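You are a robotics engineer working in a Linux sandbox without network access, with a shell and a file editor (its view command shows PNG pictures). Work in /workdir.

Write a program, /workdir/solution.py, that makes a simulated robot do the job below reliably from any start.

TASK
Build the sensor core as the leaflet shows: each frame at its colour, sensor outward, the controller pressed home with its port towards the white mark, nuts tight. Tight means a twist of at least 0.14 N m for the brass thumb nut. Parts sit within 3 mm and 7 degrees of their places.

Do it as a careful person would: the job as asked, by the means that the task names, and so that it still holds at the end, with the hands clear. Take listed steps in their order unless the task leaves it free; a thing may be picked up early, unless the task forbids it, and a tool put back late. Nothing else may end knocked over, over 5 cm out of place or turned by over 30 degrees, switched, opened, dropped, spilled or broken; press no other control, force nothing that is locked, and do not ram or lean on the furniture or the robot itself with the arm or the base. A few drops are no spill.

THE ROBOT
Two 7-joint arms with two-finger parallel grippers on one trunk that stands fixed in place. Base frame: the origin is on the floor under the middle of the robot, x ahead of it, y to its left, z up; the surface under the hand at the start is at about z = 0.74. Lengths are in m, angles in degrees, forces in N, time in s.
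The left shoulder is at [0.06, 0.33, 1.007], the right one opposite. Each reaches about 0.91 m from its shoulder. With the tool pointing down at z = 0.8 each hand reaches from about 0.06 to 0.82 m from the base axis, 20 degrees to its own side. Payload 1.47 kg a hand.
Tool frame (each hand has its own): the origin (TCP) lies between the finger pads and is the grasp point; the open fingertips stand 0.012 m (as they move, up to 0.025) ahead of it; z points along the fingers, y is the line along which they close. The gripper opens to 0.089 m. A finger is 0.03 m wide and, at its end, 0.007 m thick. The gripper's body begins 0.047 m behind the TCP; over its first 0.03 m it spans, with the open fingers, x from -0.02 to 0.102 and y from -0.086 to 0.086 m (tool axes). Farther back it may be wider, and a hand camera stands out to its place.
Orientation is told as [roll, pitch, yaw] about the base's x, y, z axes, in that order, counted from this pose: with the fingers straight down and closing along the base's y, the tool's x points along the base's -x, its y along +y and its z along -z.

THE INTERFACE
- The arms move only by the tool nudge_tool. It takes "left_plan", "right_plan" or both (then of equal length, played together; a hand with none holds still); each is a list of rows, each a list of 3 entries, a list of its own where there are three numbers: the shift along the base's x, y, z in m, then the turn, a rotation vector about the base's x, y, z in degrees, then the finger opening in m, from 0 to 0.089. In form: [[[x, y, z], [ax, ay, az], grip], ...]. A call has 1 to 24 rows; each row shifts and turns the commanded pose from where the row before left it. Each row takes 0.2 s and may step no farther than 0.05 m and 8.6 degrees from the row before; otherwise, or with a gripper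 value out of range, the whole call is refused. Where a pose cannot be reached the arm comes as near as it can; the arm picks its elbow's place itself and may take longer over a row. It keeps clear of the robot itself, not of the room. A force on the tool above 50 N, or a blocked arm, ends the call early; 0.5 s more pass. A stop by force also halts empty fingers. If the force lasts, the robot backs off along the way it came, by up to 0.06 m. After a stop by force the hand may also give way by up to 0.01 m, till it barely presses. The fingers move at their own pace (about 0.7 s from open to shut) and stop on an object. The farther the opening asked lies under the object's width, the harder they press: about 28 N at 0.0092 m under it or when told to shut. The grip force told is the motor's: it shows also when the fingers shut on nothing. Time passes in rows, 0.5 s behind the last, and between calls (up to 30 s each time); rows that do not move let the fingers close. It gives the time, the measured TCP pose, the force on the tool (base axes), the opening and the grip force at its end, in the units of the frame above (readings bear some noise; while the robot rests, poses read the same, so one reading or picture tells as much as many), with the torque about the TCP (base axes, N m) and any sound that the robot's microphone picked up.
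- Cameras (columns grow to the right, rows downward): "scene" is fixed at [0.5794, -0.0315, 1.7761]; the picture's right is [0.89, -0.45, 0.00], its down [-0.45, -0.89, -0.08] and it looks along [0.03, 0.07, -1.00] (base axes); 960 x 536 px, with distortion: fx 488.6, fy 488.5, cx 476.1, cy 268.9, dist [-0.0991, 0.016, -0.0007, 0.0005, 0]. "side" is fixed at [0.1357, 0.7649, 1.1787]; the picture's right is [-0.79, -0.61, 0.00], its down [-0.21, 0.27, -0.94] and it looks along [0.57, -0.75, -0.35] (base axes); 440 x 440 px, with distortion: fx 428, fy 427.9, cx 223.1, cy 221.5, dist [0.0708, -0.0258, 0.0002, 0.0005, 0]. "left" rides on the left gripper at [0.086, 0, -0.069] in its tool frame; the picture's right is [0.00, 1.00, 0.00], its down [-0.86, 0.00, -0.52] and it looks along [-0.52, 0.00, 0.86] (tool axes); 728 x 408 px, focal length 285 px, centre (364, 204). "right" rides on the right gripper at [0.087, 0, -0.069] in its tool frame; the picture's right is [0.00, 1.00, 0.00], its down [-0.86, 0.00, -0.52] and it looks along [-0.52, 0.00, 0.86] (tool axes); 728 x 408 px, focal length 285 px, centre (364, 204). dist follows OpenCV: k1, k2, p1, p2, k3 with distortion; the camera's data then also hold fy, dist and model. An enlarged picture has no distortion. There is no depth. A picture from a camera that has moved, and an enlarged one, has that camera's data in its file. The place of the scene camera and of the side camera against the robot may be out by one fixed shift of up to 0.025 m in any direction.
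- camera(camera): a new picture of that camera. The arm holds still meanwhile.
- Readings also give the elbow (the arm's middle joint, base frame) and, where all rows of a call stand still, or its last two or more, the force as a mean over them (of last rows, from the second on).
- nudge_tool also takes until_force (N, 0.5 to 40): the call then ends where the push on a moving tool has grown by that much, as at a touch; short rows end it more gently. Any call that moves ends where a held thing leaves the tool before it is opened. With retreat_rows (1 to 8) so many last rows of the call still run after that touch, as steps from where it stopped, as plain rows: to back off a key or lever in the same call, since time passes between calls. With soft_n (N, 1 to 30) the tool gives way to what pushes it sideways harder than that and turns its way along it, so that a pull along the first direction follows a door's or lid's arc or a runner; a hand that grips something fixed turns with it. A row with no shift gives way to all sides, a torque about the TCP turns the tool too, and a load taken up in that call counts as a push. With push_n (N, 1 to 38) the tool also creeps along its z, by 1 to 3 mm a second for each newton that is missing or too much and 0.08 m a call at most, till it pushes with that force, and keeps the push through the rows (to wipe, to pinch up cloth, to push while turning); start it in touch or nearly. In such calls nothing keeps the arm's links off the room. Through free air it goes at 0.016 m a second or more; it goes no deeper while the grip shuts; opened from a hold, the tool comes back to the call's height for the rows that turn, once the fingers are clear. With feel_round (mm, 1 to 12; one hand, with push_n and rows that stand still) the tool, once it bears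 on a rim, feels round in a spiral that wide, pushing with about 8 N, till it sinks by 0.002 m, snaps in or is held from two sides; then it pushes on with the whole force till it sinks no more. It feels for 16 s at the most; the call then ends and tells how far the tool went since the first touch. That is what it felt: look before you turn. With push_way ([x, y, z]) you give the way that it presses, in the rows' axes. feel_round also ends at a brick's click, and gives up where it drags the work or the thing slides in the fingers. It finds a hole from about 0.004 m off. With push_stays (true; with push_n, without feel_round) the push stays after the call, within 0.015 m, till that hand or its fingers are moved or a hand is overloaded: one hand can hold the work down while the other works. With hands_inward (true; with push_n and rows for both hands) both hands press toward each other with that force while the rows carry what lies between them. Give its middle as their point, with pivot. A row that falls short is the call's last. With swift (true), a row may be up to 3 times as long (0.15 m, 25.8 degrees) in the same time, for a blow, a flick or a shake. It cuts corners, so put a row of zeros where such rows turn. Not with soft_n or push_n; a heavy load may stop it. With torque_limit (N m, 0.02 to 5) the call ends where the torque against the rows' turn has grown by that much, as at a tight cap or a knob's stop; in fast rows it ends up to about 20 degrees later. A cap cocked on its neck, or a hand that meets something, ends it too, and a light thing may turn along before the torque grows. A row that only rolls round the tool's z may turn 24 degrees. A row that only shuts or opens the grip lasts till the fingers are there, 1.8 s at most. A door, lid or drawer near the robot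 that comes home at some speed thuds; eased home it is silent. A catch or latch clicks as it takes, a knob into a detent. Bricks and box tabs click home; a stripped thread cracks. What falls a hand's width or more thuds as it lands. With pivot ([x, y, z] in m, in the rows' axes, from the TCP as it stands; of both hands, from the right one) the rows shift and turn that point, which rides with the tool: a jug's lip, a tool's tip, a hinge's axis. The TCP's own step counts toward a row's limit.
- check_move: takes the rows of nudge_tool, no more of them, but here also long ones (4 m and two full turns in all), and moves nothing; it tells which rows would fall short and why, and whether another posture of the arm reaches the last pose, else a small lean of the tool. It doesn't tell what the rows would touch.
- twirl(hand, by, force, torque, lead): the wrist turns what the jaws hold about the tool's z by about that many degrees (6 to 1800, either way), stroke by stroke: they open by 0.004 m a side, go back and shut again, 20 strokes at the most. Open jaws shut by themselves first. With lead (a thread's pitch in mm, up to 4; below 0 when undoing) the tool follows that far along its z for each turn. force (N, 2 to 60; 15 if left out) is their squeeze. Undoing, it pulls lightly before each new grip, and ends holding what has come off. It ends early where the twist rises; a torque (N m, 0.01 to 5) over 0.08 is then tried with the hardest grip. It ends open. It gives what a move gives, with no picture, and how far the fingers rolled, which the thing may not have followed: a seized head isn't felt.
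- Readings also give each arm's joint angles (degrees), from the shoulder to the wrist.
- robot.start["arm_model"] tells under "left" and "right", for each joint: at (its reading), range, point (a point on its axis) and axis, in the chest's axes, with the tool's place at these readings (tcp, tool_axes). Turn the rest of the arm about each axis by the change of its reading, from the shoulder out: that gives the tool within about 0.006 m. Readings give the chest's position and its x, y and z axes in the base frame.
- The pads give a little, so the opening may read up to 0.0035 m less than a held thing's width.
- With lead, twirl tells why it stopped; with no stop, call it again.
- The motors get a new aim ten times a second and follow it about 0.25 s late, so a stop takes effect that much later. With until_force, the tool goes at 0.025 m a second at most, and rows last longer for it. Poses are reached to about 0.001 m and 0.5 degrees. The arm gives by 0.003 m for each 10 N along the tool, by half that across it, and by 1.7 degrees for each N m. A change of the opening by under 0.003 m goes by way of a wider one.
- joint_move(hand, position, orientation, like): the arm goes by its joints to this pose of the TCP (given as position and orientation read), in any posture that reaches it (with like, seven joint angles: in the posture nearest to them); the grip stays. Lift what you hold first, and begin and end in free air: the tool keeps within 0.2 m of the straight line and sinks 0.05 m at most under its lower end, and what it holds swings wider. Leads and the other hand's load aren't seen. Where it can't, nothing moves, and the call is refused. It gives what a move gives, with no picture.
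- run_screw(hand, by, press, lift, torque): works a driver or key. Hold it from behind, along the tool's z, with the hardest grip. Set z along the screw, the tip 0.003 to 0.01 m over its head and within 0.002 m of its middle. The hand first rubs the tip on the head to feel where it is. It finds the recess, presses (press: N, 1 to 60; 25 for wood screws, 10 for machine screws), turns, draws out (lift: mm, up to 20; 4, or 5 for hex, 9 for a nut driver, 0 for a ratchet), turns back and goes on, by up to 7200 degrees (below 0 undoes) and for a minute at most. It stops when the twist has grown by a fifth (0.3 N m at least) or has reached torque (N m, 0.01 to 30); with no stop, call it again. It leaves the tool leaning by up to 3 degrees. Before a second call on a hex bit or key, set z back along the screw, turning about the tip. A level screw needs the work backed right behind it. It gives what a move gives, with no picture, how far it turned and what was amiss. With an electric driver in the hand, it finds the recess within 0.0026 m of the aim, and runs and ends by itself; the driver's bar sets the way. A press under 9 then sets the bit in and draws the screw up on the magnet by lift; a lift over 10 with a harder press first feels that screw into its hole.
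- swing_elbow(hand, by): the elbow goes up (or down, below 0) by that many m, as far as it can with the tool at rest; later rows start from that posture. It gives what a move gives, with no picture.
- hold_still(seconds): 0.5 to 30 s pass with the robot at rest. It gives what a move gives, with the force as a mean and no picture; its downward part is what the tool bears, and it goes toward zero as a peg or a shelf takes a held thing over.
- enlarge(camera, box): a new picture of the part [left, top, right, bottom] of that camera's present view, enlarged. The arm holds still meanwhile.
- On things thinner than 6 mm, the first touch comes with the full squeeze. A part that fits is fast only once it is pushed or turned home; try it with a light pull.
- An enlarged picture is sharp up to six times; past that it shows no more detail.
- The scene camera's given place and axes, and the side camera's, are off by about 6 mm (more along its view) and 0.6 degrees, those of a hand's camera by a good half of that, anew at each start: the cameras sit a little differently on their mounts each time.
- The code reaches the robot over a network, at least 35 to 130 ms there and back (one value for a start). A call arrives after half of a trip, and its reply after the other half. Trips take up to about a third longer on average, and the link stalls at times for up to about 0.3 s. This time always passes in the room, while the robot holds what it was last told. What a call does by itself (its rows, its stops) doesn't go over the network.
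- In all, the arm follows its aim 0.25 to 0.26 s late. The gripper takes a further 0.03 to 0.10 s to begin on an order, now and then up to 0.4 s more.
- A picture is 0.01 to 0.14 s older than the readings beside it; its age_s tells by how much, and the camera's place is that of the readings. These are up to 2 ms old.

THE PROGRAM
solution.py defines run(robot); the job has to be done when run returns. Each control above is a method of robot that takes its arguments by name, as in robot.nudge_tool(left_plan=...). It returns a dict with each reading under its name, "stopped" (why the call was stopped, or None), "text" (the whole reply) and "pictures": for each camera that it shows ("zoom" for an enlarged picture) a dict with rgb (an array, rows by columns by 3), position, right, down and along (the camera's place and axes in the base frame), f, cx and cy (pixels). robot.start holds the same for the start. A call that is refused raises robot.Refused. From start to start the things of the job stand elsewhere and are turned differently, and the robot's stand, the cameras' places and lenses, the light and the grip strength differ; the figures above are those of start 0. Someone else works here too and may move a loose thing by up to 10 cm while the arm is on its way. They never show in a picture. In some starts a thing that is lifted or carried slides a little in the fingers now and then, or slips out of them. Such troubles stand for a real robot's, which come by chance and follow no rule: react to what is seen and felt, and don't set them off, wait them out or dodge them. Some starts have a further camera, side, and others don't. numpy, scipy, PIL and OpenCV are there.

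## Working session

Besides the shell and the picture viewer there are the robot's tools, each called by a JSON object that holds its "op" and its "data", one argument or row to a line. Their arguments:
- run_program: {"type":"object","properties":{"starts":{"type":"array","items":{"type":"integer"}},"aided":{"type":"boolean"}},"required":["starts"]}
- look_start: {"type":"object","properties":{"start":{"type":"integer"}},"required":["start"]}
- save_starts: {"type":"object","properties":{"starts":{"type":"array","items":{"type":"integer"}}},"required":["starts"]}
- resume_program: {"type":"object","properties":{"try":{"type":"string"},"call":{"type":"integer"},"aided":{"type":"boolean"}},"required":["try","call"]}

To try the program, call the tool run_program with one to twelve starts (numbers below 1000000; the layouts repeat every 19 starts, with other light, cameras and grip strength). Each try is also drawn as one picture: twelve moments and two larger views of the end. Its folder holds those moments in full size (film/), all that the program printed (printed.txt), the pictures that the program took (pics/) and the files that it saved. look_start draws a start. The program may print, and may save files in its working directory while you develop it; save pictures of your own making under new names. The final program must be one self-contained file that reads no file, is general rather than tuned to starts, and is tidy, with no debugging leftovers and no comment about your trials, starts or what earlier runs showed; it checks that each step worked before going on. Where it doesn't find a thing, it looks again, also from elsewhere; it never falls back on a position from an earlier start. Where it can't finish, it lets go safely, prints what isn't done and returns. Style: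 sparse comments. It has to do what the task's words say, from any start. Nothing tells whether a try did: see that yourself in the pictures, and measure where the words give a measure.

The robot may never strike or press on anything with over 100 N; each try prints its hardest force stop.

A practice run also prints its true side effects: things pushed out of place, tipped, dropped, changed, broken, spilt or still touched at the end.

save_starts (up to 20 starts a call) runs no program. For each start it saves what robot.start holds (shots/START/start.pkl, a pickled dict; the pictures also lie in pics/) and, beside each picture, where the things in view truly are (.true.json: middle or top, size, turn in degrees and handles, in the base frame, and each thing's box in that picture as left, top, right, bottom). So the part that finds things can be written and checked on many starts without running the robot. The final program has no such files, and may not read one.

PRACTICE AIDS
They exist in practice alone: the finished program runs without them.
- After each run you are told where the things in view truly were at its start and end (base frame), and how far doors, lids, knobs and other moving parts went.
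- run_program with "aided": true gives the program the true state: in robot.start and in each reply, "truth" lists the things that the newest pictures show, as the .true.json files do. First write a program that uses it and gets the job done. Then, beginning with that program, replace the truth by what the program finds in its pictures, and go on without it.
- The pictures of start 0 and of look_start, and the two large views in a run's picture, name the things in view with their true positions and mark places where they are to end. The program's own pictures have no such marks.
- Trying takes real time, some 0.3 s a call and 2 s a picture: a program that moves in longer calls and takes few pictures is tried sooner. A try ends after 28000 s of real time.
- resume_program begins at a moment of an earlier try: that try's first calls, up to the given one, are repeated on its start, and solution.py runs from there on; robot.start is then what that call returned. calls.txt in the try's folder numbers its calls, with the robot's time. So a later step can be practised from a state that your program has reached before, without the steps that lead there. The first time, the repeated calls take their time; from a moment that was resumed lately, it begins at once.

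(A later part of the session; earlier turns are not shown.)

{"op": "run_program", "data": {
  "starts": [20,21,22,24,28,29,30,31,32,35,36,37]
}}

```text
start 20: the program ran to its end; ended at 2618 s after 1119 calls; force stops 0; side effects: none; picture: runs/021_start20/film.png
truly, at the start (base frame, m): core base middle [0.59, -0.11, 0.793], turned -79.0 degrees; yellow sensor frame middle [0.422, 0.211, 0.786], turned 26.0 degrees; red sensor frame middle [0.442, 0.172, 0.786], turned 26.0 degrees; green sensor frame middle [0.461, 0.132, 0.786], turned 26.0 degrees; blue sensor frame middle [0.481, 0.093, 0.786], turned 26.0 degrees; black corner post middle [0.46, -0.167, 0.79], turned -98.0 degrees; black corner post middle [0.453, -0.215, 0.79], turned -98.0 degrees; black corner post middle [0.447, -0.262, 0.79], turned -98.0 degrees; black corner post middle [0.44, -0.31, 0.79], turned -98.0 degrees; orange battery pack middle [0.422, -0.02, 0.748], turned 81.0 degrees; drive motor middle [0.618, 0.012, 0.753], turned -180.0 degrees; green deck board middle [0.704, -0.345, 0.755], turned -94.0 degrees; top frame middle [0.62, 0.199, 0.755], turned 85.0 degrees; brass thumb nut middle [0.408, -0.16, 0.754], turned -98.0 degrees; brass thumb nut middle [0.611, -0.218, 0.746], turned -55.0 degrees; brass thumb nut middle [0.395, -0.255, 0.754], turned -98.0 degrees
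truly, at the end (base frame, m): core base middle [0.529, -0.062, 0.793], turned -124.0 degrees; yellow sensor frame middle [0.501, -0.104, 0.79], turned -34.0 degrees; red sensor frame middle [0.489, -0.035, 0.79], turned -125.0 degrees; green sensor frame middle [0.57, -0.09, 0.79], turned 55.0 degrees; blue sensor frame middle [0.557, -0.022, 0.79], turned 145.0 degrees; black corner post middle [0.542, -0.128, 0.79], turned -33.0 degrees; black corner post middle [0.594, -0.05, 0.79], turned -29.0 degrees; black corner post middle [0.517, 0.002, 0.79], turned -120.0 degrees; black corner post middle [0.464, -0.075, 0.79], turned -36.0 degrees; orange battery pack middle [0.514, -0.052, 0.756], turned -124.0 degrees; drive motor middle [0.545, -0.074, 0.761], turned 56.0 degrees; green deck board middle [0.53, -0.062, 0.785], turned -124.0 degrees; top frame middle [0.529, -0.063, 0.847], turned 56.0 degrees; brass thumb nut middle [0.517, 0.003, 0.841], turned 2.0 degrees; brass thumb nut middle [0.464, -0.075, 0.841], turned -122.0 degrees; brass thumb nut middle [0.595, -0.05, 0.841], turned 33.0 degrees
Trying again: the motor slipped out of the fingers.
Trying again: the deck slipped out of the fingers.
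Trying again: the nut slipped out of the fingers.
Trying again: the nut cannot be gripped where it lies.
Trying again: the nut is not tight.
The sensor core is built.

start 21: the program ran to its end; ended at 3208 s after 1204 calls; force stops 0; side effects: none; picture: runs/021_start21/film.png
truly, at the start (base frame, m): core base middle [0.541, 0.1, 0.793], turned -38.0 degrees; yellow sensor frame middle [0.496, 0.357, 0.786], turned -1.0 degrees; red sensor frame middle [0.495, 0.313, 0.786], turned -1.0 degrees; green sensor frame middle [0.494, 0.269, 0.786], turned -1.0 degrees; blue sensor frame middle [0.493, 0.225, 0.786], turned -1.0 degrees; black corner post middle [0.61, -0.098, 0.79], turned -89.0 degrees; black corner post middle [0.611, -0.146, 0.79], turned -89.0 degrees; black corner post middle [0.612, -0.194, 0.79], turned -89.0 degrees; black corner post middle [0.613, -0.242, 0.79], turned -89.0 degrees; orange battery pack middle [0.736, 0.08, 0.748], turned -20.0 degrees; drive motor middle [0.708, -0.085, 0.753], turned -171.0 degrees; green deck board middle [0.739, -0.168, 0.755], turned -62.0 degrees; top frame middle [0.732, 0.359, 0.755], turned 79.0 degrees; brass thumb nut middle [0.473, -0.061, 0.746], turned 61.0 degrees; brass thumb nut middle [0.512, -0.176, 0.746], turned -66.0 degrees; brass thumb nut middle [0.493, -0.241, 0.746], turned -93.0 degrees
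truly, at the end (base frame, m): core base middle [0.527, 0.069, 0.793], turned -69.0 degrees; yellow sensor frame middle [0.546, 0.023, 0.79], turned 21.0 degrees; red sensor frame middle [0.481, 0.052, 0.79], turned -68.0 degrees; green sensor frame middle [0.574, 0.087, 0.79], turned 111.0 degrees; blue sensor frame middle [0.51, 0.115, 0.79], turned -159.0 degrees; black corner post middle [0.588, 0.042, 0.79], turned -157.0 degrees; black corner post middle [0.555, 0.13, 0.79], turned -159.0 degrees; black corner post middle [0.467, 0.096, 0.79], turned -160.0 degrees; black corner post middle [0.501, 0.008, 0.79], turned -160.0 degrees; orange battery pack middle [0.51, 0.062, 0.756], turned -69.0 degrees; drive motor middle [0.545, 0.076, 0.761], turned 111.0 degrees; green deck board middle [0.528, 0.069, 0.785], turned -69.0 degrees; top frame middle [0.528, 0.069, 0.847], turned -159.0 degrees; brass thumb nut middle [0.473, -0.061, 0.746], turned 61.0 degrees; brass thumb nut middle [0.512, -0.176, 0.746], turned -66.0 degrees; brass thumb nut middle [0.554, 0.13, 0.841], turned 142.0 degrees
Trying again: the battery slipped out of the fingers.
Trying again: the motor slipped out of the fingers.
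Trying again: the controller slipped out of the fingers.
Trying again: the controller cannot be gripped where it lies.
Trying again: the controller cannot be gripped where it lies.
Trying again: the nut is not tight.
Trying again: the nut is not tight.
Trying again: the nut is not tight.
Trying again: the nut is not tight.
Stopped: out of real time.
Not done: nut, nut, nut

start 22: the program ran to its end; ended at 2091 s after 959 calls; force stops 0; side effects: none; picture: runs/021_start22/film.png
truly, at the start (base frame, m): core base middle [0.423, 0.124, 0.793], turned -79.0 degrees; yellow sensor frame middle [0.512, 0.404, 0.786], turned -2.0 degrees; red sensor frame middle [0.51, 0.36, 0.786], turned -2.0 degrees; green sensor frame middle [0.508, 0.316, 0.786], turned -2.0 degrees; blue sensor frame middle [0.506, 0.272, 0.786], turned -2.0 degrees; black corner post middle [0.581, -0.089, 0.79], turned -93.0 degrees; black corner post middle [0.578, -0.136, 0.79], turned -93.0 degrees; black corner post middle [0.576, -0.184, 0.79], turned -93.0 degrees; black corner post middle [0.574, -0.232, 0.79], turned -93.0 degrees; orange battery pack middle [0.481, -0.004, 0.748], turned -117.0 degrees; drive motor middle [0.557, 0.072, 0.753], turned -57.0 degrees; green deck board middle [0.732, -0.13, 0.755], turned -86.0 degrees; top frame middle [0.64, 0.347, 0.755], turned -91.0 degrees; brass thumb nut middle [0.421, -0.112, 0.746], turned -81.0 degrees; brass thumb nut middle [0.357, -0.077, 0.746], turned 173.0 degrees; brass thumb nut middle [0.416, -0.328, 0.746], turned -73.0 degrees
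truly, at the end (base frame, m): core base middle [0.423, 0.126, 0.793], turned -78.0 degrees; yellow sensor frame middle [0.434, 0.078, 0.79], turned 12.0 degrees; red sensor frame middle [0.375, 0.116, 0.79], turned -78.0 degrees; green sensor frame middle [0.472, 0.136, 0.79], turned 102.0 degrees; blue sensor frame middle [0.413, 0.174, 0.79], turned -168.0 degrees; black corner post middle [0.479, 0.09, 0.79], turned 102.0 degrees; black corner post middle [0.459, 0.182, 0.79], turned -78.0 degrees; black corner post middle [0.367, 0.162, 0.79], turned -78.0 degrees; black corner post middle [0.387, 0.071, 0.79], turned 9.0 degrees; orange battery pack middle [0.405, 0.122, 0.756], turned -78.0 degrees; drive motor middle [0.441, 0.131, 0.761], turned -78.0 degrees; green deck board middle [0.423, 0.126, 0.785], turned -78.0 degrees; top frame middle [0.423, 0.126, 0.847], turned 12.0 degrees; brass thumb nut middle [0.479, 0.09, 0.841], turned 126.0 degrees; brass thumb nut middle [0.387, 0.07, 0.841], turned 17.0 degrees; brass thumb nut middle [0.367, 0.162, 0.841], turned -71.0 degrees
The sensor core is built.

start 24: the program ran to its end; ended at 1392 s after 909 calls; force stops 0; side effects: none; picture: runs/021_start24/film.png
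truly, at the start (base frame, m): core base middle [0.408, 0.136, 0.793], turned 65.0 degrees; yellow sensor frame middle [0.451, 0.419, 0.786], turned 21.0 degrees; red sensor frame middle [0.466, 0.378, 0.786], turned 21.0 degrees; green sensor frame middle [0.482, 0.337, 0.786], turned 21.0 degrees; blue sensor frame middle [0.497, 0.296, 0.786], turned 21.0 degrees; black corner post middle [0.527, -0.068, 0.79], turned -96.0 degrees; black corner post middle [0.522, -0.116, 0.79], turned -96.0 degrees; black corner post middle [0.517, -0.164, 0.79], turned -96.0 degrees; black corner post middle [0.511, -0.211, 0.79], turned -96.0 degrees; orange battery pack middle [0.698, -0.026, 0.748], turned 131.0 degrees; drive motor middle [0.737, 0.21, 0.753], turned 159.0 degrees; green deck board middle [0.681, -0.143, 0.755], turned -115.0 degrees; top frame middle [0.669, 0.361, 0.755], turned 7.0 degrees; brass thumb nut middle [0.707, 0.149, 0.746], turned -18.0 degrees; brass thumb nut middle [0.539, 0.002, 0.746], turned -46.0 degrees; brass thumb nut middle [0.462, -0.084, 0.754], turned -53.0 degrees
truly, at the end (base frame, m): core base middle [0.408, 0.137, 0.793], turned 64.0 degrees; yellow sensor frame middle [0.561, 0.061, 0.743], turned 151.0 degrees; red sensor frame middle [0.453, 0.117, 0.79], turned 65.0 degrees; green sensor frame middle [0.364, 0.159, 0.79], turned -115.0 degrees; blue sensor frame middle [0.387, 0.093, 0.79], turned -25.0 degrees; black corner post middle [0.386, 0.2, 0.79], turned -116.0 degrees; black corner post middle [0.346, 0.115, 0.79], turned -118.0 degrees; black corner post middle [0.43, 0.075, 0.79], turned -118.0 degrees; black corner post middle [0.471, 0.16, 0.79], turned -116.0 degrees; orange battery pack middle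 [0.425, 0.129, 0.756], turned 64.0 degrees; drive motor middle [0.39, 0.146, 0.761], turned -116.0 degrees; green deck board middle [0.408, 0.137, 0.785], turned 64.0 degrees; top frame middle [0.669, 0.361, 0.755], turned 7.0 degrees; brass thumb nut middle [0.707, 0.149, 0.746], turned -18.0 degrees; brass thumb nut middle [0.539, 0.002, 0.746], turned -46.0 degrees; brass thumb nut middle [0.46, -0.084, 0.754], turned -52.0 degrees
Trying again: the fingers did not close on the yellow frame.
Trying again: the yellow frame slipped out of the fingers.
Trying again: the fingers did not close on the yellow frame.
Trying again: the yellow frame is no longer where it was.
Trying again: the fingers did not close on the yellow frame.
Trying again: the fingers did not close on the yellow frame.
Trying again: the fingers did not close on the yellow frame.
Trying again: the fingers did not close on the yellow frame.
Trying again: the fingers did not close on the yellow frame.
Trying again: the fingers did not close on the yellow frame.
Trying again: the fingers did not close on the yellow frame.
Stopped: trying again did not help.
Not done: yellow frame, top frame, nut, nut, nut, nut

start 28: the program ran to its end; ended at 2190 s after 1037 calls; force stops 0; side effects: none; picture: runs/021_start28/film.png
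truly, at the start (base frame, m): core base middle [0.568, 0.082, 0.793], turned 17.0 degrees; yellow sensor frame middle [0.595, 0.348, 0.786], turned -16.0 degrees; red sensor frame middle [0.583, 0.306, 0.786], turned -16.0 degrees; green sensor frame middle [0.57, 0.264, 0.786], turned -16.0 degrees; blue sensor frame middle [0.558, 0.222, 0.786], turned -16.0 degrees; black corner post middle [0.629, -0.147, 0.79], turned -87.0 degrees; black corner post middle [0.632, -0.195, 0.79], turned -87.0 degrees; black corner post middle [0.635, -0.243, 0.79], turned -87.0 degrees; black corner post middle [0.638, -0.291, 0.79], turned -87.0 degrees; orange battery pack middle [0.767, 0.164, 0.748], turned -41.0 degrees; drive motor middle [0.578, 0.471, 0.753], turned 88.0 degrees; green deck board middle [0.716, -0.146, 0.755], turned -86.0 degrees; top frame middle [0.743, 0.345, 0.755], turned 14.0 degrees; brass thumb nut middle [0.683, -0.011, 0.746], turned -148.0 degrees; brass thumb nut middle [0.589, -0.128, 0.754], turned 121.0 degrees; brass thumb nut middle [0.394, -0.136, 0.746], turned 176.0 degrees
truly, at the end (base frame, m): core base middle [0.54, 0.05, 0.793], turned 19.0 degrees; yellow sensor frame middle [0.587, 0.067, 0.79], turned 109.0 degrees; red sensor frame middle [0.556, 0.004, 0.79], turned 19.0 degrees; green sensor frame middle [0.525, 0.097, 0.79], turned -161.0 degrees; blue sensor frame middle [0.493, 0.034, 0.79], turned -71.0 degrees; black corner post middle [0.569, 0.111, 0.79], turned -161.0 degrees; black corner post middle [0.48, 0.08, 0.79], turned -161.0 degrees; black corner post middle [0.511, -0.01, 0.79], turned -160.0 degrees; black corner post middle [0.6, 0.021, 0.79], turned -160.0 degrees; orange battery pack middle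 [0.546, 0.032, 0.756], turned 18.0 degrees; drive motor middle [0.534, 0.068, 0.761], turned -154.0 degrees; green deck board middle [0.54, 0.051, 0.785], turned 19.0 degrees; top frame middle [0.541, 0.05, 0.847], turned 19.0 degrees; brass thumb nut middle [0.6, 0.021, 0.841], turned 131.0 degrees; brass thumb nut middle [0.481, 0.08, 0.841], turned 104.0 degrees; brass thumb nut middle [0.511, -0.009, 0.841], turned -32.0 degrees
Trying again: the nut slipped out of the fingers.
The sensor core is built.

start 29: the program ran to its end; ended at 3107 s after 1074 calls; force stops 0; side effects: none; picture: runs/021_start29/film.png
truly, at the start (base frame, m): core base middle [0.569, 0.068, 0.793], turned 176.0 degrees; yellow sensor frame middle [0.452, 0.384, 0.786], turned 9.0 degrees; red sensor frame middle [0.459, 0.341, 0.786], turned 9.0 degrees; green sensor frame middle [0.466, 0.297, 0.786], turned 9.0 degrees; blue sensor frame middle [0.473, 0.254, 0.786], turned 9.0 degrees; black corner post middle [0.586, -0.108, 0.79], turned -99.0 degrees; black corner post middle [0.579, -0.155, 0.79], turned -99.0 degrees; black corner post middle [0.571, -0.203, 0.79], turned -99.0 degrees; black corner post middle [0.564, -0.25, 0.79], turned -99.0 degrees; orange battery pack middle [0.752, -0.255, 0.748], turned 147.0 degrees; drive motor middle [0.445, 0.11, 0.753], turned -175.0 degrees; green deck board middle [0.695, -0.128, 0.755], turned -120.0 degrees; top frame middle [0.661, 0.263, 0.755], turned -46.0 degrees; brass thumb nut middle [0.415, -0.109, 0.746], turned 84.0 degrees; brass thumb nut middle [0.415, -0.049, 0.746], turned -73.0 degrees; brass thumb nut middle [0.52, -0.195, 0.754], turned -99.0 degrees
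truly, at the end (base frame, m): core base middle [0.55, 0.028, 0.793], turned 175.0 degrees; yellow sensor frame middle [0.5, 0.033, 0.79], turned -96.0 degrees; red sensor frame middle [0.555, 0.077, 0.79], turned 175.0 degrees; green sensor frame middle [0.545, -0.021, 0.79], turned -5.0 degrees; blue sensor frame middle [0.599, 0.023, 0.79], turned 84.0 degrees; black corner post middle [0.498, -0.014, 0.79], turned -96.0 degrees; black corner post middle [0.592, -0.023, 0.79], turned -95.0 degrees; black corner post middle [0.601, 0.07, 0.79], turned -95.0 degrees; black corner post middle [0.508, 0.079, 0.79], turned -96.0 degrees; orange battery pack middle [0.551, 0.047, 0.756], turned 174.0 degrees; drive motor middle [0.547, 0.009, 0.761], turned 174.0 degrees; green deck board middle [0.55, 0.029, 0.785], turned 175.0 degrees; top frame middle [0.55, 0.028, 0.847], turned 174.0 degrees; brass thumb nut middle [0.592, -0.023, 0.841], turned 137.0 degrees; brass thumb nut middle [0.601, 0.071, 0.841], turned -98.0 degrees; brass thumb nut middle [0.507, 0.08, 0.842], turned -128.0 degrees
Trying again: the nut is not tight.
Trying again: the nut is not tight.
Trying again: the nut is not tight.
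Trying again: the nut is not tight.
Stopped: out of real time.
Not done: nut

start 30: the program ran to its end; ended at 1483 s after 599 calls; force stops 0; side effects: none; picture: runs/021_start30/film.png
truly, at the start (base frame, m): core base middle [0.424, 0.057, 0.793], turned -80.0 degrees; yellow sensor frame middle [0.521, 0.362, 0.786], turned -11.0 degrees; red sensor frame middle [0.513, 0.318, 0.786], turned -11.0 degrees; green sensor frame middle [0.504, 0.275, 0.786], turned -11.0 degrees; blue sensor frame middle [0.496, 0.232, 0.786], turned -11.0 degrees; black corner post middle [0.534, -0.149, 0.79], turned -111.0 degrees; black corner post middle [0.517, -0.194, 0.79], turned -111.0 degrees; black corner post middle [0.5, -0.238, 0.79], turned -111.0 degrees; black corner post middle [0.483, -0.283, 0.79], turned -111.0 degrees; orange battery pack middle [0.742, -0.209, 0.748], turned -101.0 degrees; drive motor middle [0.604, -0.026, 0.753], turned -169.0 degrees; green deck board middle [0.616, -0.24, 0.755], turned -109.0 degrees; top frame middle [0.694, 0.213, 0.755], turned 100.0 degrees; brass thumb nut middle [0.595, -0.122, 0.746], turned 178.0 degrees; brass thumb nut middle [0.471, -0.157, 0.754], turned -7.0 degrees; brass thumb nut middle [0.452, -0.22, 0.754], turned -111.0 degrees
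truly, at the end (base frame, m): core base middle [0.424, 0.058, 0.793], turned -80.0 degrees; yellow sensor frame middle [0.521, 0.362, 0.786], turned -11.0 degrees; red sensor frame middle [0.513, 0.318, 0.786], turned -11.0 degrees; green sensor frame middle [0.504, 0.275, 0.786], turned -11.0 degrees; blue sensor frame middle [0.496, 0.232, 0.786], turned -11.0 degrees; black corner post middle [0.534, -0.149, 0.79], turned -111.0 degrees; black corner post middle [0.517, -0.194, 0.79], turned -111.0 degrees; black corner post middle [0.5, -0.238, 0.79], turned -111.0 degrees; black corner post middle [0.483, -0.283, 0.79], turned -111.0 degrees; orange battery pack middle [0.406, 0.055, 0.756], turned -80.0 degrees; drive motor middle [0.443, 0.061, 0.761], turned -79.0 degrees; green deck board middle [0.424, 0.058, 0.785], turned -80.0 degrees; top frame middle [0.694, 0.213, 0.755], turned 100.0 degrees; brass thumb nut middle [0.595, -0.122, 0.746], turned 178.0 degrees; brass thumb nut middle [0.471, -0.157, 0.754], turned -7.0 degrees; brass thumb nut middle [0.452, -0.22, 0.754], turned -111.0 degrees
Trying again: the controller slipped out of the fingers.
Trying again: the controller cannot be gripped where it lies.
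Trying again: the controller cannot be gripped where it lies.
Trying again: the controller cannot be gripped where it lies.
Trying again: the controller cannot be gripped where it lies.
Trying again: the left hand cannot look there.
Trying again: the left hand cannot look there.
Trying again: the left hand cannot look there.
Trying again: the left hand cannot look there.
Trying again: the left hand cannot look there.
Trying again: the left hand cannot look there.
Trying again: the left hand cannot look there.
Stopped: trying again did not help.
Not done: controller, post, post, post, post, blue frame, green frame, red frame, yellow frame, top frame, nut, nut, nut, nut

start 31: the program ran to its end; ended at 3053 s after 1159 calls; force stops 0; side effects: none; picture: runs/021_start31/film.png
truly, at the start (base frame, m): core base middle [0.602, 0.02, 0.793], turned -87.0 degrees; yellow sensor frame middle [0.488, 0.343, 0.786], turned 21.0 degrees; red sensor frame middle [0.504, 0.302, 0.786], turned 21.0 degrees; green sensor frame middle [0.52, 0.261, 0.786], turned 21.0 degrees; blue sensor frame middle [0.536, 0.22, 0.786], turned 21.0 degrees; black corner post middle [0.611, -0.153, 0.79], turned -90.0 degrees; black corner post middle [0.611, -0.201, 0.79], turned -90.0 degrees; black corner post middle [0.611, -0.249, 0.79], turned -90.0 degrees; black corner post middle [0.611, -0.297, 0.79], turned -90.0 degrees; orange battery pack middle [0.466, -0.025, 0.748], turned 172.0 degrees; drive motor middle [0.707, -0.136, 0.753], turned -64.0 degrees; green deck board middle [0.761, -0.231, 0.755], turned -101.0 degrees; top frame middle [0.718, 0.252, 0.755], turned -110.0 degrees; brass thumb nut middle [0.376, -0.091, 0.746], turned 37.0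 degrees; brass thumb nut middle [0.529, -0.241, 0.75], turned -128.0 degrees; brass thumb nut middle [0.499, -0.16, 0.746], turned 59.0 degrees
truly, at the end (base frame, m): core base middle [0.502, 0.08, 0.793], turned -104.0 degrees; yellow sensor frame middle [0.491, 0.031, 0.79], turned -14.0 degrees; red sensor frame middle [0.455, 0.091, 0.79], turned -103.0 degrees; green sensor frame middle [0.551, 0.068, 0.79], turned 76.0 degrees; blue sensor frame middle [0.514, 0.128, 0.79], turned 167.0 degrees; black corner post middle [0.537, 0.023, 0.79], turned -104.0 degrees; black corner post middle [0.559, 0.114, 0.79], turned -103.0 degrees; black corner post middle [0.468, 0.136, 0.79], turned -102.0 degrees; black corner post middle [0.446, 0.045, 0.79], turned -107.0 degrees; orange battery pack middle [0.484, 0.083, 0.756], turned -104.0 degrees; drive motor middle [0.521, 0.075, 0.761], turned -104.0 degrees; green deck board middle [0.502, 0.08, 0.785], turned -103.0 degrees; top frame middle [0.503, 0.079, 0.847], turned 76.0 degrees; brass thumb nut middle [0.467, 0.136, 0.841], turned -44.0 degrees; brass thumb nut middle [0.529, -0.241, 0.75], turned -130.0 degrees; brass thumb nut middle [0.537, 0.023, 0.841], turned -90.0 degrees
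Trying again: the controller slipped out of the fingers.
Trying again: the controller slipped out of the fingers.
Trying again: the controller slipped out of the fingers.
Trying again: the nut is not tight.
Trying again: the nut is not tight.
Trying again: the nut is not tight.
Stopped: out of real time.
Not done: nut, nut

start 32: the program ran to its end; ended at 2534 s after 1047 calls; force stops 0; side effects: none; picture: runs/021_start32/film.png
truly, at the start (base frame, m): core base middle [0.497, 0.036, 0.793], turned -132.0 degrees; yellow sensor frame middle [0.497, 0.362, 0.786], turned 6.0 degrees; red sensor frame middle [0.501, 0.318, 0.786], turned 6.0 degrees; green sensor frame middle [0.506, 0.275, 0.786], turned 6.0 degrees; blue sensor frame middle [0.51, 0.231, 0.786], turned 6.0 degrees; black corner post middle [0.579, -0.123, 0.79], turned -86.0 degrees; black corner post middle [0.582, -0.171, 0.79], turned -86.0 degrees; black corner post middle [0.586, -0.219, 0.79], turned -86.0 degrees; black corner post middle [0.59, -0.267, 0.79], turned -86.0 degrees; orange battery pack middle [0.663, -0.34, 0.748], turned -48.0 degrees; drive motor middle [0.708, -0.096, 0.753], turned 21.0 degrees; green deck board middle [0.698, -0.208, 0.755], turned -106.0 degrees; top frame middle [0.64, 0.274, 0.755], turned -85.0 degrees; brass thumb nut middle [0.358, -0.012, 0.746], turned -58.0 degrees; brass thumb nut middle [0.454, -0.151, 0.746], turned 73.0 degrees; brass thumb nut middle [0.545, -0.204, 0.754], turned -73.0 degrees
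truly, at the end (base frame, m): core base middle [0.499, 0.04, 0.793], turned -163.0 degrees; yellow sensor frame middle [0.452, 0.025, 0.79], turned -73.0 degrees; red sensor frame middle [0.485, 0.087, 0.79], turned -163.0 degrees; green sensor frame middle [0.514, -0.008, 0.79], turned 17.0 degrees; blue sensor frame middle [0.546, 0.054, 0.79], turned 107.0 degrees; black corner post middle [0.468, -0.019, 0.79], turned -163.0 degrees; black corner post middle [0.558, 0.009, 0.79], turned -159.0 degrees; black corner post middle [0.53, 0.099, 0.79], turned -72.0 degrees; black corner post middle [0.441, 0.071, 0.79], turned -75.0 degrees; orange battery pack middle [0.494, 0.057, 0.756], turned -163.0 degrees; drive motor middle [0.505, 0.021, 0.761], turned -163.0 degrees; green deck board middle [0.499, 0.04, 0.785], turned -163.0 degrees; top frame middle [0.499, 0.039, 0.847], turned 107.0 degrees; brass thumb nut middle [0.441, 0.071, 0.841], turned 169.0 degrees; brass thumb nut middle [0.558, 0.009, 0.841], turned 82.0 degrees; brass thumb nut middle [0.53, 0.098, 0.841], turned -51.0 degrees
Trying again: the red frame slipped out of the fingers.
Trying again: the fingers did not close on the nut.
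Trying again: the nut is not tight.
Trying again: the nut is not tight.
The sensor core is built.

start 35: the program ran to its end; ended at 3145 s after 1019 calls; force stops 0; side effects: none; picture: runs/021_start35/film.png
truly, at the start (base frame, m): core base middle [0.499, -0.086, 0.793], turned 43.0 degrees; yellow sensor frame middle [0.46, 0.21, 0.786], turned 31.0 degrees; red sensor frame middle [0.483, 0.172, 0.786], turned 31.0 degrees; green sensor frame middle [0.506, 0.135, 0.786], turned 31.0 degrees; blue sensor frame middle [0.529, 0.097, 0.786], turned 31.0 degrees; black corner post middle [0.487, -0.254, 0.79], turned -90.0 degrees; black corner post middle [0.488, -0.302, 0.79], turned -90.0 degrees; black corner post middle [0.488, -0.35, 0.79], turned -90.0 degrees; black corner post middle [0.489, -0.398, 0.79], turned -90.0 degrees; orange battery pack middle [0.637, -0.012, 0.748], turned 172.0 degrees; drive motor middle [0.678, -0.163, 0.753], turned 142.0 degrees; green deck board middle [0.685, -0.309, 0.755], turned -96.0 degrees; top frame middle [0.693, 0.239, 0.755], turned 177.0 degrees; brass thumb nut middle [0.58, -0.287, 0.746], turned -108.0 degrees; brass thumb nut middle [0.436, -0.303, 0.754], turned -90.0 degrees; brass thumb nut middle [0.591, -0.337, 0.746], turned 36.0 degrees
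truly, at the end (base frame, m): core base middle [0.504, -0.079, 0.793], turned 41.0 degrees; yellow sensor frame middle [0.541, -0.046, 0.79], turned 131.0 degrees; red sensor frame middle [0.537, -0.116, 0.79], turned 42.0 degrees; green sensor frame middle [0.472, -0.042, 0.79], turned -138.0 degrees; blue sensor frame middle [0.467, -0.111, 0.79], turned -49.0 degrees; black corner post middle [0.508, -0.012, 0.79], turned -138.0 degrees; black corner post middle [0.438, -0.075, 0.79], turned -141.0 degrees; black corner post middle [0.5, -0.145, 0.79], turned -138.0 degrees; black corner post middle [0.57, -0.083, 0.79], turned -139.0 degrees; orange battery pack middle [0.516, -0.093, 0.756], turned 41.0 degrees; drive motor middle [0.492, -0.064, 0.761], turned 41.0 degrees; green deck board middle [0.504, -0.078, 0.785], turned 41.0 degrees; top frame middle [0.504, -0.079, 0.847], turned 131.0 degrees; brass thumb nut middle [0.58, -0.287, 0.746], turned -108.0 degrees; brass thumb nut middle [0.436, -0.303, 0.754], turned -90.0 degrees; brass thumb nut middle [0.591, -0.337, 0.746], turned 36.0 degrees
Trying again: the motor slipped out of the fingers.
Trying again: the motor slipped out of the fingers.
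Trying again: the nut is not tight.
Trying again: the nut is not tight.
Trying again: the nut is not tight.
Trying again: the nut is not tight.
Trying again: the nut is not tight.
Trying again: the nut is not tight.
Stopped: out of real time.
Not done: nut, nut, nut, nut

start 36: the program ran to its end; ended at 2035 s after 934 calls; force stops 0; side effects: none; picture: runs/021_start36/film.png
truly, at the start (base frame, m): core base middle [0.511, 0.117, 0.793], turned -147.0 degrees; yellow sensor frame middle [0.535, 0.368, 0.786], turned 0.0 degrees; red sensor frame middle [0.535, 0.324, 0.786], turned 0.0 degrees; green sensor frame middle [0.535, 0.28, 0.786], turned 0.0 degrees; blue sensor frame middle [0.535, 0.236, 0.786], turned 0.0 degrees; black corner post middle [0.57, -0.089, 0.79], turned -92.0 degrees; black corner post middle [0.569, -0.137, 0.79], turned -92.0 degrees; black corner post middle [0.567, -0.184, 0.79], turned -92.0 degrees; black corner post middle [0.566, -0.232, 0.79], turned -92.0 degrees; orange battery pack middle [0.708, -0.058, 0.748], turned 90.0 degrees; drive motor middle [0.462, 0.431, 0.753], turned -114.0 degrees; green deck board middle [0.682, -0.166, 0.755], turned -116.0 degrees; top frame middle [0.664, 0.359, 0.755], turned -86.0 degrees; brass thumb nut middle [0.538, 0.0, 0.746], turned 62.0 degrees; brass thumb nut middle [0.379, -0.044, 0.746], turned -124.0 degrees; brass thumb nut middle [0.387, -0.147, 0.746], turned -129.0 degrees
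truly, at the end (base frame, m): core base middle [0.487, 0.099, 0.793], turned -165.0 degrees; yellow sensor frame middle [0.438, 0.086, 0.79], turned -75.0 degrees; red sensor frame middle [0.474, 0.146, 0.79], turned -165.0 degrees; green sensor frame middle [0.5, 0.051, 0.79], turned 15.0 degrees; blue sensor frame middle [0.535, 0.112, 0.79], turned 105.0 degrees; black corner post middle [0.453, 0.041, 0.79], turned 16.0 degrees; black corner post middle [0.544, 0.066, 0.79], turned 13.0 degrees; black corner post middle [0.52, 0.157, 0.79], turned 16.0 degrees; black corner post middle [0.429, 0.132, 0.79], turned -168.0 degrees; orange battery pack middle [0.482, 0.117, 0.756], turned -165.0 degrees; drive motor middle [0.491, 0.08, 0.761], turned -165.0 degrees; green deck board middle [0.486, 0.099, 0.785], turned -165.0 degrees; top frame middle [0.486, 0.099, 0.847], turned -75.0 degrees; brass thumb nut middle [0.429, 0.132, 0.841], turned 91.0 degrees; brass thumb nut middle [0.52, 0.157, 0.841], turned 75.0 degrees; brass thumb nut middle [0.544, 0.066, 0.841], turned -144.0 degrees
Trying again: the battery slipped out of the fingers.
The sensor core is built.

start 37: the program ran to its end; ended at 1952 s after 936 calls; force stops 0; side effects: none; picture: runs/021_start37/film.png
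truly, at the start (base frame, m): core base middle [0.496, 0.027, 0.793], turned -55.0 degrees; yellow sensor frame middle [0.465, 0.351, 0.786], turned 3.0 degrees; red sensor frame middle [0.467, 0.307, 0.786], turned 3.0 degrees; green sensor frame middle [0.469, 0.263, 0.786], turned 3.0 degrees; blue sensor frame middle [0.472, 0.219, 0.786], turned 3.0 degrees; black corner post middle [0.56, -0.125, 0.79], turned -89.0 degrees; black corner post middle [0.561, -0.173, 0.79], turned -89.0 degrees; black corner post middle [0.562, -0.221, 0.79], turned -89.0 degrees; black corner post middle [0.563, -0.269, 0.79], turned -89.0 degrees; orange battery pack middle [0.707, -0.053, 0.748], turned -32.0 degrees; drive motor middle [0.573, 0.172, 0.753], turned -153.0 degrees; green deck board middle [0.714, -0.242, 0.755], turned -91.0 degrees; top frame middle [0.64, 0.317, 0.755], turned -70.0 degrees; brass thumb nut middle [0.488, -0.122, 0.754], turned -175.0 degrees; brass thumb nut middle [0.314, -0.069, 0.746], turned 133.0 degrees; brass thumb nut middle [0.324, -0.217, 0.746], turned 90.0 degrees
truly, at the end (base frame, m): core base middle [0.499, 0.03, 0.793], turned -72.0 degrees; yellow sensor frame middle [0.514, -0.017, 0.79], turned 18.0 degrees; red sensor frame middle [0.452, 0.014, 0.79], turned -72.0 degrees; green sensor frame middle [0.546, 0.045, 0.79], turned 108.0 degrees; blue sensor frame middle [0.484, 0.077, 0.79], turned -162.0 degrees; black corner post middle [0.558, -0.001, 0.79], turned -162.0 degrees; black corner post middle [0.529, 0.089, 0.79], turned -162.0 degrees; black corner post middle [0.44, 0.059, 0.79], turned -162.0 degrees; black corner post middle [0.469, -0.03, 0.79], turned -163.0 degrees; orange battery pack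 middle [0.481, 0.024, 0.756], turned -72.0 degrees; drive motor middle [0.517, 0.036, 0.761], turned -72.0 degrees; green deck board middle [0.499, 0.029, 0.785], turned -72.0 degrees; top frame middle [0.499, 0.029, 0.847], turned -162.0 degrees; brass thumb nut middle [0.469, -0.03, 0.841], turned 62.0 degrees; brass thumb nut middle [0.439, 0.06, 0.841], turned 123.0 degrees; brass thumb nut middle [0.529, 0.089, 0.841], turned -154.0 degrees
The sensor core is built.
```

```bash
cd /workdir; for s in 35 29; do echo "== $s"; awk '/==== step nut/{f=1} f' runs/021_start$s/log.txt | grep -v "feel\|snap\|  nut" | cut -c1-260 | head -48; done
```

```text
== 35
1059 #730 [real 1594 cpu 125] ==== step nut
1074 #737 located <nut (672.1,-470.9,741.0|0.2 t0.7) s0.90> 0.83 from [<nut (672.2,-471.3,740.0|0.7) s0.88> <nut (672.2,-471.3,740.0|1.5) s0.88> <nut (670.9,-467.7,748.0|0.8) s0.74>] was <nut (674.2,-471.9,740.0|0.8) s0.90>
1074 #737 grasp right 9 0 w22 (672.0,-470.9,770.0|75.2 t180.0)
1080 #741 before pick 0.802 [-0.00 -0.34 0.00]
1088 #744 at grasp [-0.00 0.00 -0.00] [0.24 0.14 0.19] [0.20 -0.40 0.20]
1089 #745 gripped 21.6 [-1.1 -0.40 0.00]
1090 #746 lifted 21.6 [-0.60 -1.00 -0.50]
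1104 #755 core 0.44 (498.1,-87.3,740.0|43.3) [-0.48 -0.47 0.00]
1104 #755 in hand 0.59 [0.13 0.03 -0.54] [-0.09 1.5 0.02]
1175 #766 twirl (500.1,-20.2,869.0|-126.4 t179.1) 342 1.07e+03 
1242 #770 twirl (501.2,-19.1,863.1|-127.3 t179.5) 342 900 
1316 #773 twirl (501.6,-18.8,862.4|-126.7 t179.2) 342 900 
1388 #777 twirl (503.1,-19.5,863.6|-126.1 t179.2) 341 900 
1394 #783 TROUBLE the nut is not tight
1414 #792 core found <base (500.5,-85.7,740.0|42.8) s0.94> [0.746]
1424 #799 located <nut (502.6,-18.7,835.6|41.2 t0.1) s0.87> 0.78 from [<nut (502.9,-18.8,834.7|40.0) s0.83> <nut (512.3,-21.1,814.7|38.8) s0.80>] was <nut (500.1,-20.9,834.7|43.3) s0.90>
1424 #799 grasp right 20 0 w22 (503.1,-19.3,864.6|12.8 t180.0)
1432 #803 before pick 0.756 [-0.67 0.54 0.00]
1437 #807 at grasp [0.00 0.00 -0.00] [-0.20 -0.04 -0.04] [0.20 -0.20 0.00]
1438 #808 gripped 21.3 [0.10 -0.10 0.30]
1504 #809 twirl (502.8,-18.5,864.0|-127.1 t179.8) 342 860 
1590 #814 twirl (504.3,-18.7,863.8|-66.3 t179.9) 281 900 
1655 #819 twirl (503.8,-18.6,865.2|-125.3 t179.6) 340 780 
1720 #822 twirl (504.2,-17.5,864.8|-3.4 t179.9) 219 600 
1725 #827 TROUBLE the nut is not tight
1735 #833 core found <base (501.2,-84.2,740.0|42.4) s0.94> [0.749]
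1748 #840 located <nut (504.2,-17.5,835.6|41.7 t0.4) s0.87> 0.78 from [<nut (504.6,-17.7,834.7|39.3) s0.84> <nut (513.9,-19.9,814.7|42.9) s0.78>] was <nut (503.1,-19.3,834.7|42.8) s0.87>
1748 #840 grasp right 20 0 w22 (504.2,-17.8,864.6|-77.6 t180.0)
1759 #844 before pick 0.806 [-0.00 0.63 0.00]
1765 #848 at grasp [0.00 0.00 0.00] [-0.29 -0.07 -0.29] [-0.40 0.20 -0.50]
1766 #849 gripped 21.5 [0.90 1.00 -0.40]
1825 #850 twirl (504.2,-17.1,863.9|-126.6 t179.8) 342 770 
1898 #853 twirl (504.3,-16.3,864.1|-73.7 t179.4) 289 728 
1959 #856 twirl (504.8,-18.2,864.6|-123.0 t179.7) 338 770 
2039 #858 twirl (505.7,-16.3,863.9|6.6 t179.7) 209 651 
2044 #863 TROUBLE the nut is not tight
2054 #869 core found <base (502.3,-82.9,740.0|41.9) s0.94> [0.741]
2066 #876 located <nut (505.4,-16.4,835.5|40.9 t0.6) s0.86> 0.76 from [<nut (505.8,-16.5,834.7|39.1) s0.83> <nut (515.2,-18.9,814.7|38.0) s0.80>] was <nut (504.2,-17.8,834.7|42.4) s0.87>
2066 #876 grasp right 18 0 w22 (506.0,-16.5,864.5|-108.1 t180.0)
2078 #880 before pick 0.78 [-0.24 0.48 0.00]
2086 #888 at grasp [-0.00 0.00 -0.00] [0.06 -0.13 -0.04] [1.6 0.30 -0.20]
2087 #889 gripped 21.5 [-2.1 0.50 0.20]
2148 #890 twirl (505.8,-16.1,863.4|-128.1 t179.8) 343 740 
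2218 #894 twirl (505.9,-16.1,864.9|-127.2 t179.6) 342 721 
2278 #896 twirl (507.5,-15.1,864.7|-126.8 t179.3) 342 720 
2339 #899 twirl (507.8,-15.3,865.1|-126.1 t179.6) 341 720 
2344 #904 TROUBLE the nut is not tight
2356 #910 core found <base (503.4,-81.6,740.0|41.8) s0.94> [0.724]
== 29
1001 #697 [real 1532 cpu 101] ==== step nut
1017 #704 located <nut (376.2,-189.4,740.5|-1.5 t1.0) s0.91> 0.85 from [<nut (376.3,-189.6,740.0|-0.8) s0.91> <nut (376.3,-189.6,740.0|-0.9) s0.90> <nut (372.8,-187.7,748.0|-0.9) s0.76>] was <nut (374.5,-191.5,740.0|-0.1) s0.92>
1017 #704 grasp right 3 0 w22 (376.1,-189.4,769.5|88.5 t180.0)
1023 #708 before pick 0.806 [-0.08 0.22 0.00]
1031 #711 at grasp [-0.00 0.00 -0.00] [0.10 -0.00 0.18] [-0.20 0.70 -0.90]
1032 #712 gripped 21.7 [-0.70 0.30 -0.50]
1033 #713 lifted 21.7 [-0.40 -0.50 -0.70]
1048 #722 core 0.65 (548.0,30.1,740.0|175.0) [0.16 0.02 0.00]
1048 #722 in hand 0.61 [-0.22 -0.30 0.15] [-0.08 2.1 -0.02]
1118 #733 twirl (497.6,-13.6,868.8|-130.5 t179.6) 346 1.07e+03 
1184 #737 twirl (496.0,-14.1,863.6|-124.4 t179.4) 340 900 
1256 #740 twirl (495.7,-14.6,863.3|-123.9 t179.6) 340 900 
1323 #745 twirl (495.3,-15.0,864.9|-146.3 t179.6) 2.19 720 
1330 #752 TROUBLE the nut is not tight
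1352 #762 core found <base (546.6,28.0,740.0|175.1) s0.91> [0.739]
1367 #770 located <nut (495.7,-14.9,835.1|-180.0 t0.8) s0.87> 0.83 from [<nut (496.0,-15.1,834.7|179.1) s0.83> <nut (504.5,-19.1,814.7|179.1) s0.76>] was <nut (497.1,-12.6,834.7|175.0) s0.91>
1367 #770 grasp right 21 0 w22 (495.8,-14.8,864.0|-19.9 t180.0)
1377 #774 before pick 0.775 [0.07 0.26 0.00]
1382 #777 at grasp [0.00 -0.00 -0.00] [0.09 -0.03 0.10] [-0.20 0.20 0.00]
1383 #778 gripped 21.5 [-1.4 -1.4 1.2]
1449 #779 twirl (495.5,-15.3,864.6|-8.0 t179.8) 224 530 
1516 #781 twirl (495.4,-15.2,863.5|-127.2 t179.9) 343 840 
1586 #785 twirl (495.1,-15.7,863.7|163.8 t179.6) 52 481 the twist at the wrist rose to the torque asked for
1599 #794 core 0.64 (545.5,26.8,740.0|174.9) [-1.1 -1.2 0.00]
1599 #794 confirm 0.76 (494.6,-15.7,835.5|174.8 t0.6)
1599 #794   off [0.08 0.03 0.77] 0.579 -0.121
1599 #794 [real 2743 cpu 117] ==== step nut
1613 #801 located <nut (415.2,-108.6,739.7|1.7 t0.8) s0.89> 0.81 from [<nut (415.2,-108.8,740.0|0.1) s0.89> <nut (415.2,-108.8,740.0|0.1) s0.89> <nut (419.2,-109.7,745.9|-101.7 t48.0) s0.77>] was <nut (415.5,-108.8,740.0|0.0) s0.90>
1613 #801 grasp right 6 0 w22 (415.2,-108.7,768.7|-43.3 t180.0)
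1621 #805 before pick 0.768 [0.21 -0.03 0.00]
1629 #807 at grasp [-0.00 0.00 -0.00] [0.22 -0.21 -0.19] [-0.90 0.10 0.00]
1630 #808 gripped 21.4 [0.00 -0.90 0.10]
1631 #809 lifted 21.4 [-0.20 0.10 0.00]
1645 #817 core 0.62 (545.5,27.5,740.0|174.9) [-0.07 0.61 -0.00]
1645 #817 in hand 0.68 [-0.06 -0.08 -0.87] [-0.06 3.0 0.00]
1716 #830 twirl (587.3,-24.4,867.1|-150.4 t179.3) 0.496 1.09e+03 
1783 #835 twirl (588.5,-23.2,862.7|-150.8 t179.1) 0.938 900 
1848 #838 twirl (587.7,-24.5,863.0|-150.6 t179.8) 0.668 720 
1910 #841 twirl (588.1,-25.1,863.1|-150.3 t179.5) 0.299 720 
1917 #849 TROUBLE the nut is not tight
1940 #859 core found <base (546.7,26.9,740.0|174.5) s0.91> [0.743]
1953 #866 located <nut (588.9,-24.0,835.1|171.4 t1.1) s0.90> 0.83 from [<nut (589.0,-24.2,834.7|170.7) s0.87> <nut (597.6,-28.8,814.7|171.3) s0.80>] was <nut (588.1,-23.5,834.7|174.9) s0.89>
1953 #866 grasp right 25 0 w22 (588.9,-24.4,864.1|-20.5 t180.0)
1962 #870 before pick 0.746 [0.08 0.63 0.00]
1967 #873 at grasp [-0.00 -0.00 0.00] [0.16 0.15 -0.21] [0.50 -0.10 -0.50]
1968 #874 gripped 21.7 [-0.20 -0.10 1.2]
2029 #875 twirl (589.3,-23.8,862.8|60.6 t179.8) 149 518 
2066 #880 twirl (589.0,-24.9,863.6|0.1 t179.6) 210 300 the twist at the wrist rose to the torque asked for
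```

```bash
cd /workdir && ls runs/021_start35 | grep -v "^k" ; grep -n twirl runs/021_start35/calls.txt | head -8 | cut -c1-400; grep twirl runs/021_start35/poses.txt | head -8 | python3 -c "
import sys
for l in sys.stdin:
    n,k,r,kw=eval(l);h=kw['hand']
    print(n,kw,r['stopped'],{a:r[h+'_'+a] for a in ('ft_force','torque','finger_gap','grip_force','joint angles')})
"; for d in runs/021_start*; do echo $d; grep twirl $d/log.txt | cut -d')' -f2- | cut -c1-200; done | head -150
```

```text
calls.txt
film
film.png
log.txt
pics
poses.txt
printed.txt
solution.py
766:766 1175.2 s twirl
770:770 1242.2 s twirl
773:773 1315.8 s twirl
777:777 1388.3 s twirl
809:809 1503.5 s twirl
814:814 1589.6 s twirl
819:819 1655.0 s twirl
822:822 1720.2 s twirl
766 {'hand': 'right', 'by': 1800, 'force': 15, 'lead': 1, 'torque': 0.2} None {'ft_force': [-0.3, -0.3, 0.4], 'torque': [-0.01, 0.02, 0.03], 'finger_gap': 0.0322, 'grip_force': 0.1, 'joint angles': [44.6, 19.9, -10.6, 108.2, 5.0, 53.2, 158.0]}
770 {'hand': 'right', 'by': 900, 'force': 60, 'lead': 1, 'torque': 0.2} None {'ft_force': [-0.3, 0.0, 0.2], 'torque': [-0.01, -0.01, -0.01], 'finger_gap': 0.0323, 'grip_force': 0.0, 'joint angles': [43.0, 20.3, -8.8, 108.7, 4.5, 51.7, 159.2]}
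773 {'hand': 'right', 'by': 900, 'force': 60, 'lead': 1, 'torque': 0.2} None {'ft_force': [-0.5, 0.5, 0.3], 'torque': [0.02, 0.03, -0.01], 'finger_gap': 0.0328, 'grip_force': 0.0, 'joint angles': [42.8, 19.7, -8.3, 109.9, 3.5, 49.9, 159.5]}
777 {'hand': 'right', 'by': 900, 'force': 60, 'lead': 1, 'torque': 0.2} None {'ft_force': [0.1, 0.1, 0.4], 'torque': [0.05, 0.01, 0.05], 'finger_gap': 0.0328, 'grip_force': 0.0, 'joint angles': [42.1, 20.2, -8.1, 108.8, 4.5, 51.3, 157.8]}
809 {'hand': 'right', 'by': 900, 'force': 60, 'lead': 1, 'torque': 0.2} None {'ft_force': [0.0, -0.1, -0.8], 'torque': [0.0, 0.01, 0.01], 'finger_gap': 0.0324, 'grip_force': 0.1, 'joint angles': [45.4, 20.2, -11.3, 108.9, 5.0, 51.1, 158.7]}
814 {'hand': 'right', 'by': 900, 'force': 60, 'lead': 1, 'torque': 0.2} None {'ft_force': [0.6, -0.9, 0.0], 'torque': [0.02, 0.0, 0.0], 'finger_gap': 0.0333, 'grip_force': 0.1, 'joint angles': [35.4, 20.3, -0.4, 108.3, 0.1, 51.5, 101.3]}
819 {'hand': 'right', 'by': 900, 'force': 60, 'lead': 1, 'torque': 0.2} None {'ft_force': [-0.5, 0.0, 0.8], 'torque': [-0.01, 0.01, -0.03], 'finger_gap': 0.0325, 'grip_force': 0.0, 'joint angles': [42.4, 20.3, -8.2, 108.3, 4.1, 51.7, 157.5]}
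822 {'hand': 'right', 'by': 900, 'force': 60, 'lead': 1, 'torque': 0.2} None {'ft_force': [0.5, -0.8, 0.1], 'torque': [-0.01, 0.01, -0.02], 'finger_gap': 0.0322, 'grip_force': 0.0, 'joint angles': [26.8, 20.5, 9.2, 108.1, -4.3, 51.7, 41.5]}
runs/021_start20
 0.54 1.09e+03 
 341 880 
 181 219 the twist at the wrist rose to the torque asked for
 5.14 1.1e+03 
 345 880 
 198 365 the twist at the wrist rose to the torque asked for
 1.04 1.27e+03 
 341 880 
 167 51 the twist at the wrist rose to the torque asked for
 342 1.07e+03 
 332 890 
 127 480 
 250 632 
 168 595 the twist at the wrist rose to the torque asked for
runs/021_start21
 -6.4 1.09e+03 
 -5.67 900 
 240 846 
 247 786 
 141 900 
 131 790 
 102 628 
 -7.07 830 
 0.866 860 
 0.741 600 
 106 856 
 -3.75 830 
 342 593 the twist at the wrist rose to the torque asked for
 -7.77 1.08e+03 
 343 890 
 203 639 
 216 613 
 44 900 
 116 649 
 346 850 
runs/021_start22
 17.1 1.06e+03 
 16.8 900 
 263 424 the twist at the wrist rose to the torque asked for
 -4.65 1.08e+03 
 345 890 
 150 209 the twist at the wrist rose to the torque asked for
 -0.245 1.1e+03 
 340 880 
 245 661 the twist at the wrist rose to the torque asked for
 30.5 1.04e+03 
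 30.1 900 
 159 276 the twist at the wrist rose to the torque asked for
runs/021_start24
runs/021_start28
 -5.68 1.08e+03 
 344 890 
 162 219 the twist at the wrist rose to the torque asked for
 7.77 1.09e+03 
 7.67 900 
 204 184 the twist at the wrist rose to the torque asked for
 1.47 1.1e+03 
 342 880 
 138 209 the twist at the wrist rose to the torque asked for
 -5.03 1.09e+03 
 345 890 
 151 219 the twist at the wrist rose to the torque asked for
runs/021_start29
 346 1.07e+03 
 340 900 
 340 900 
 2.19 720 
 224 530 
 343 840 
 52 481 the twist at the wrist rose to the torque asked for
 0.496 1.09e+03 
 0.938 900 
 0.668 720 
 0.299 720 
 149 518 
 210 300 the twist at the wrist rose to the torque asked for
 -0.379 1.07e+03 
 -0.859 900 
 252 529 
 55.5 900 
 80 900 
 90.7 575 
 329 631 
 131 799 
 161 699 
 185 216 the twist at the wrist rose to the torque asked for
 -1.37 1.09e+03 
 -0.333 900 
runs/021_start30
runs/021_start31
 8.77 1.1e+03 
 9.12 900 
 8.68 720 
 247 601 
 166 528 
 115 642 
 238 419 
 105 661 
 128 484 the twist at the wrist rose to the torque asked for
 -5.71 1.26e+03 
 345 890 
 344 720 
 306 562 
 125 740 
 -5.26 671 
 117 780 
 117 240 the twist at the wrist rose to the torque asked for
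 26.1 1.05e+03 
 25.8 900 
 26.8 900 
 149 599 
runs/021_start32
 340 1.07e+03 
 340 900 
 210 586 the twist at the wrist rose to the torque asked for
 6.62 1.1e+03 
 7.26 900 
 129 444 the twist at the wrist rose to the torque asked for
 -4.39 1.08e+03 
 346 890 
 224 599 
 344 840 
 195 336 
 148 228 the twist at the wrist rose to the torque asked for
 20.7 1.05e+03 
 20.1 900 
 72.3 729 
 22.8 771 
 176 206 the twist at the wrist rose to the torque asked for
runs/021_start35
 342 1.07e+03 
 342 900 
 342 900 
 341 900 
 342 860 
 281 900 
 340 780 
 219 600 
 342 770 
 289 728 
 338 770 
 209 651 
 343 740 
 342 721 
 342 720 
 341 720 
 231 900 
 341 710 
 88.7 529 
```

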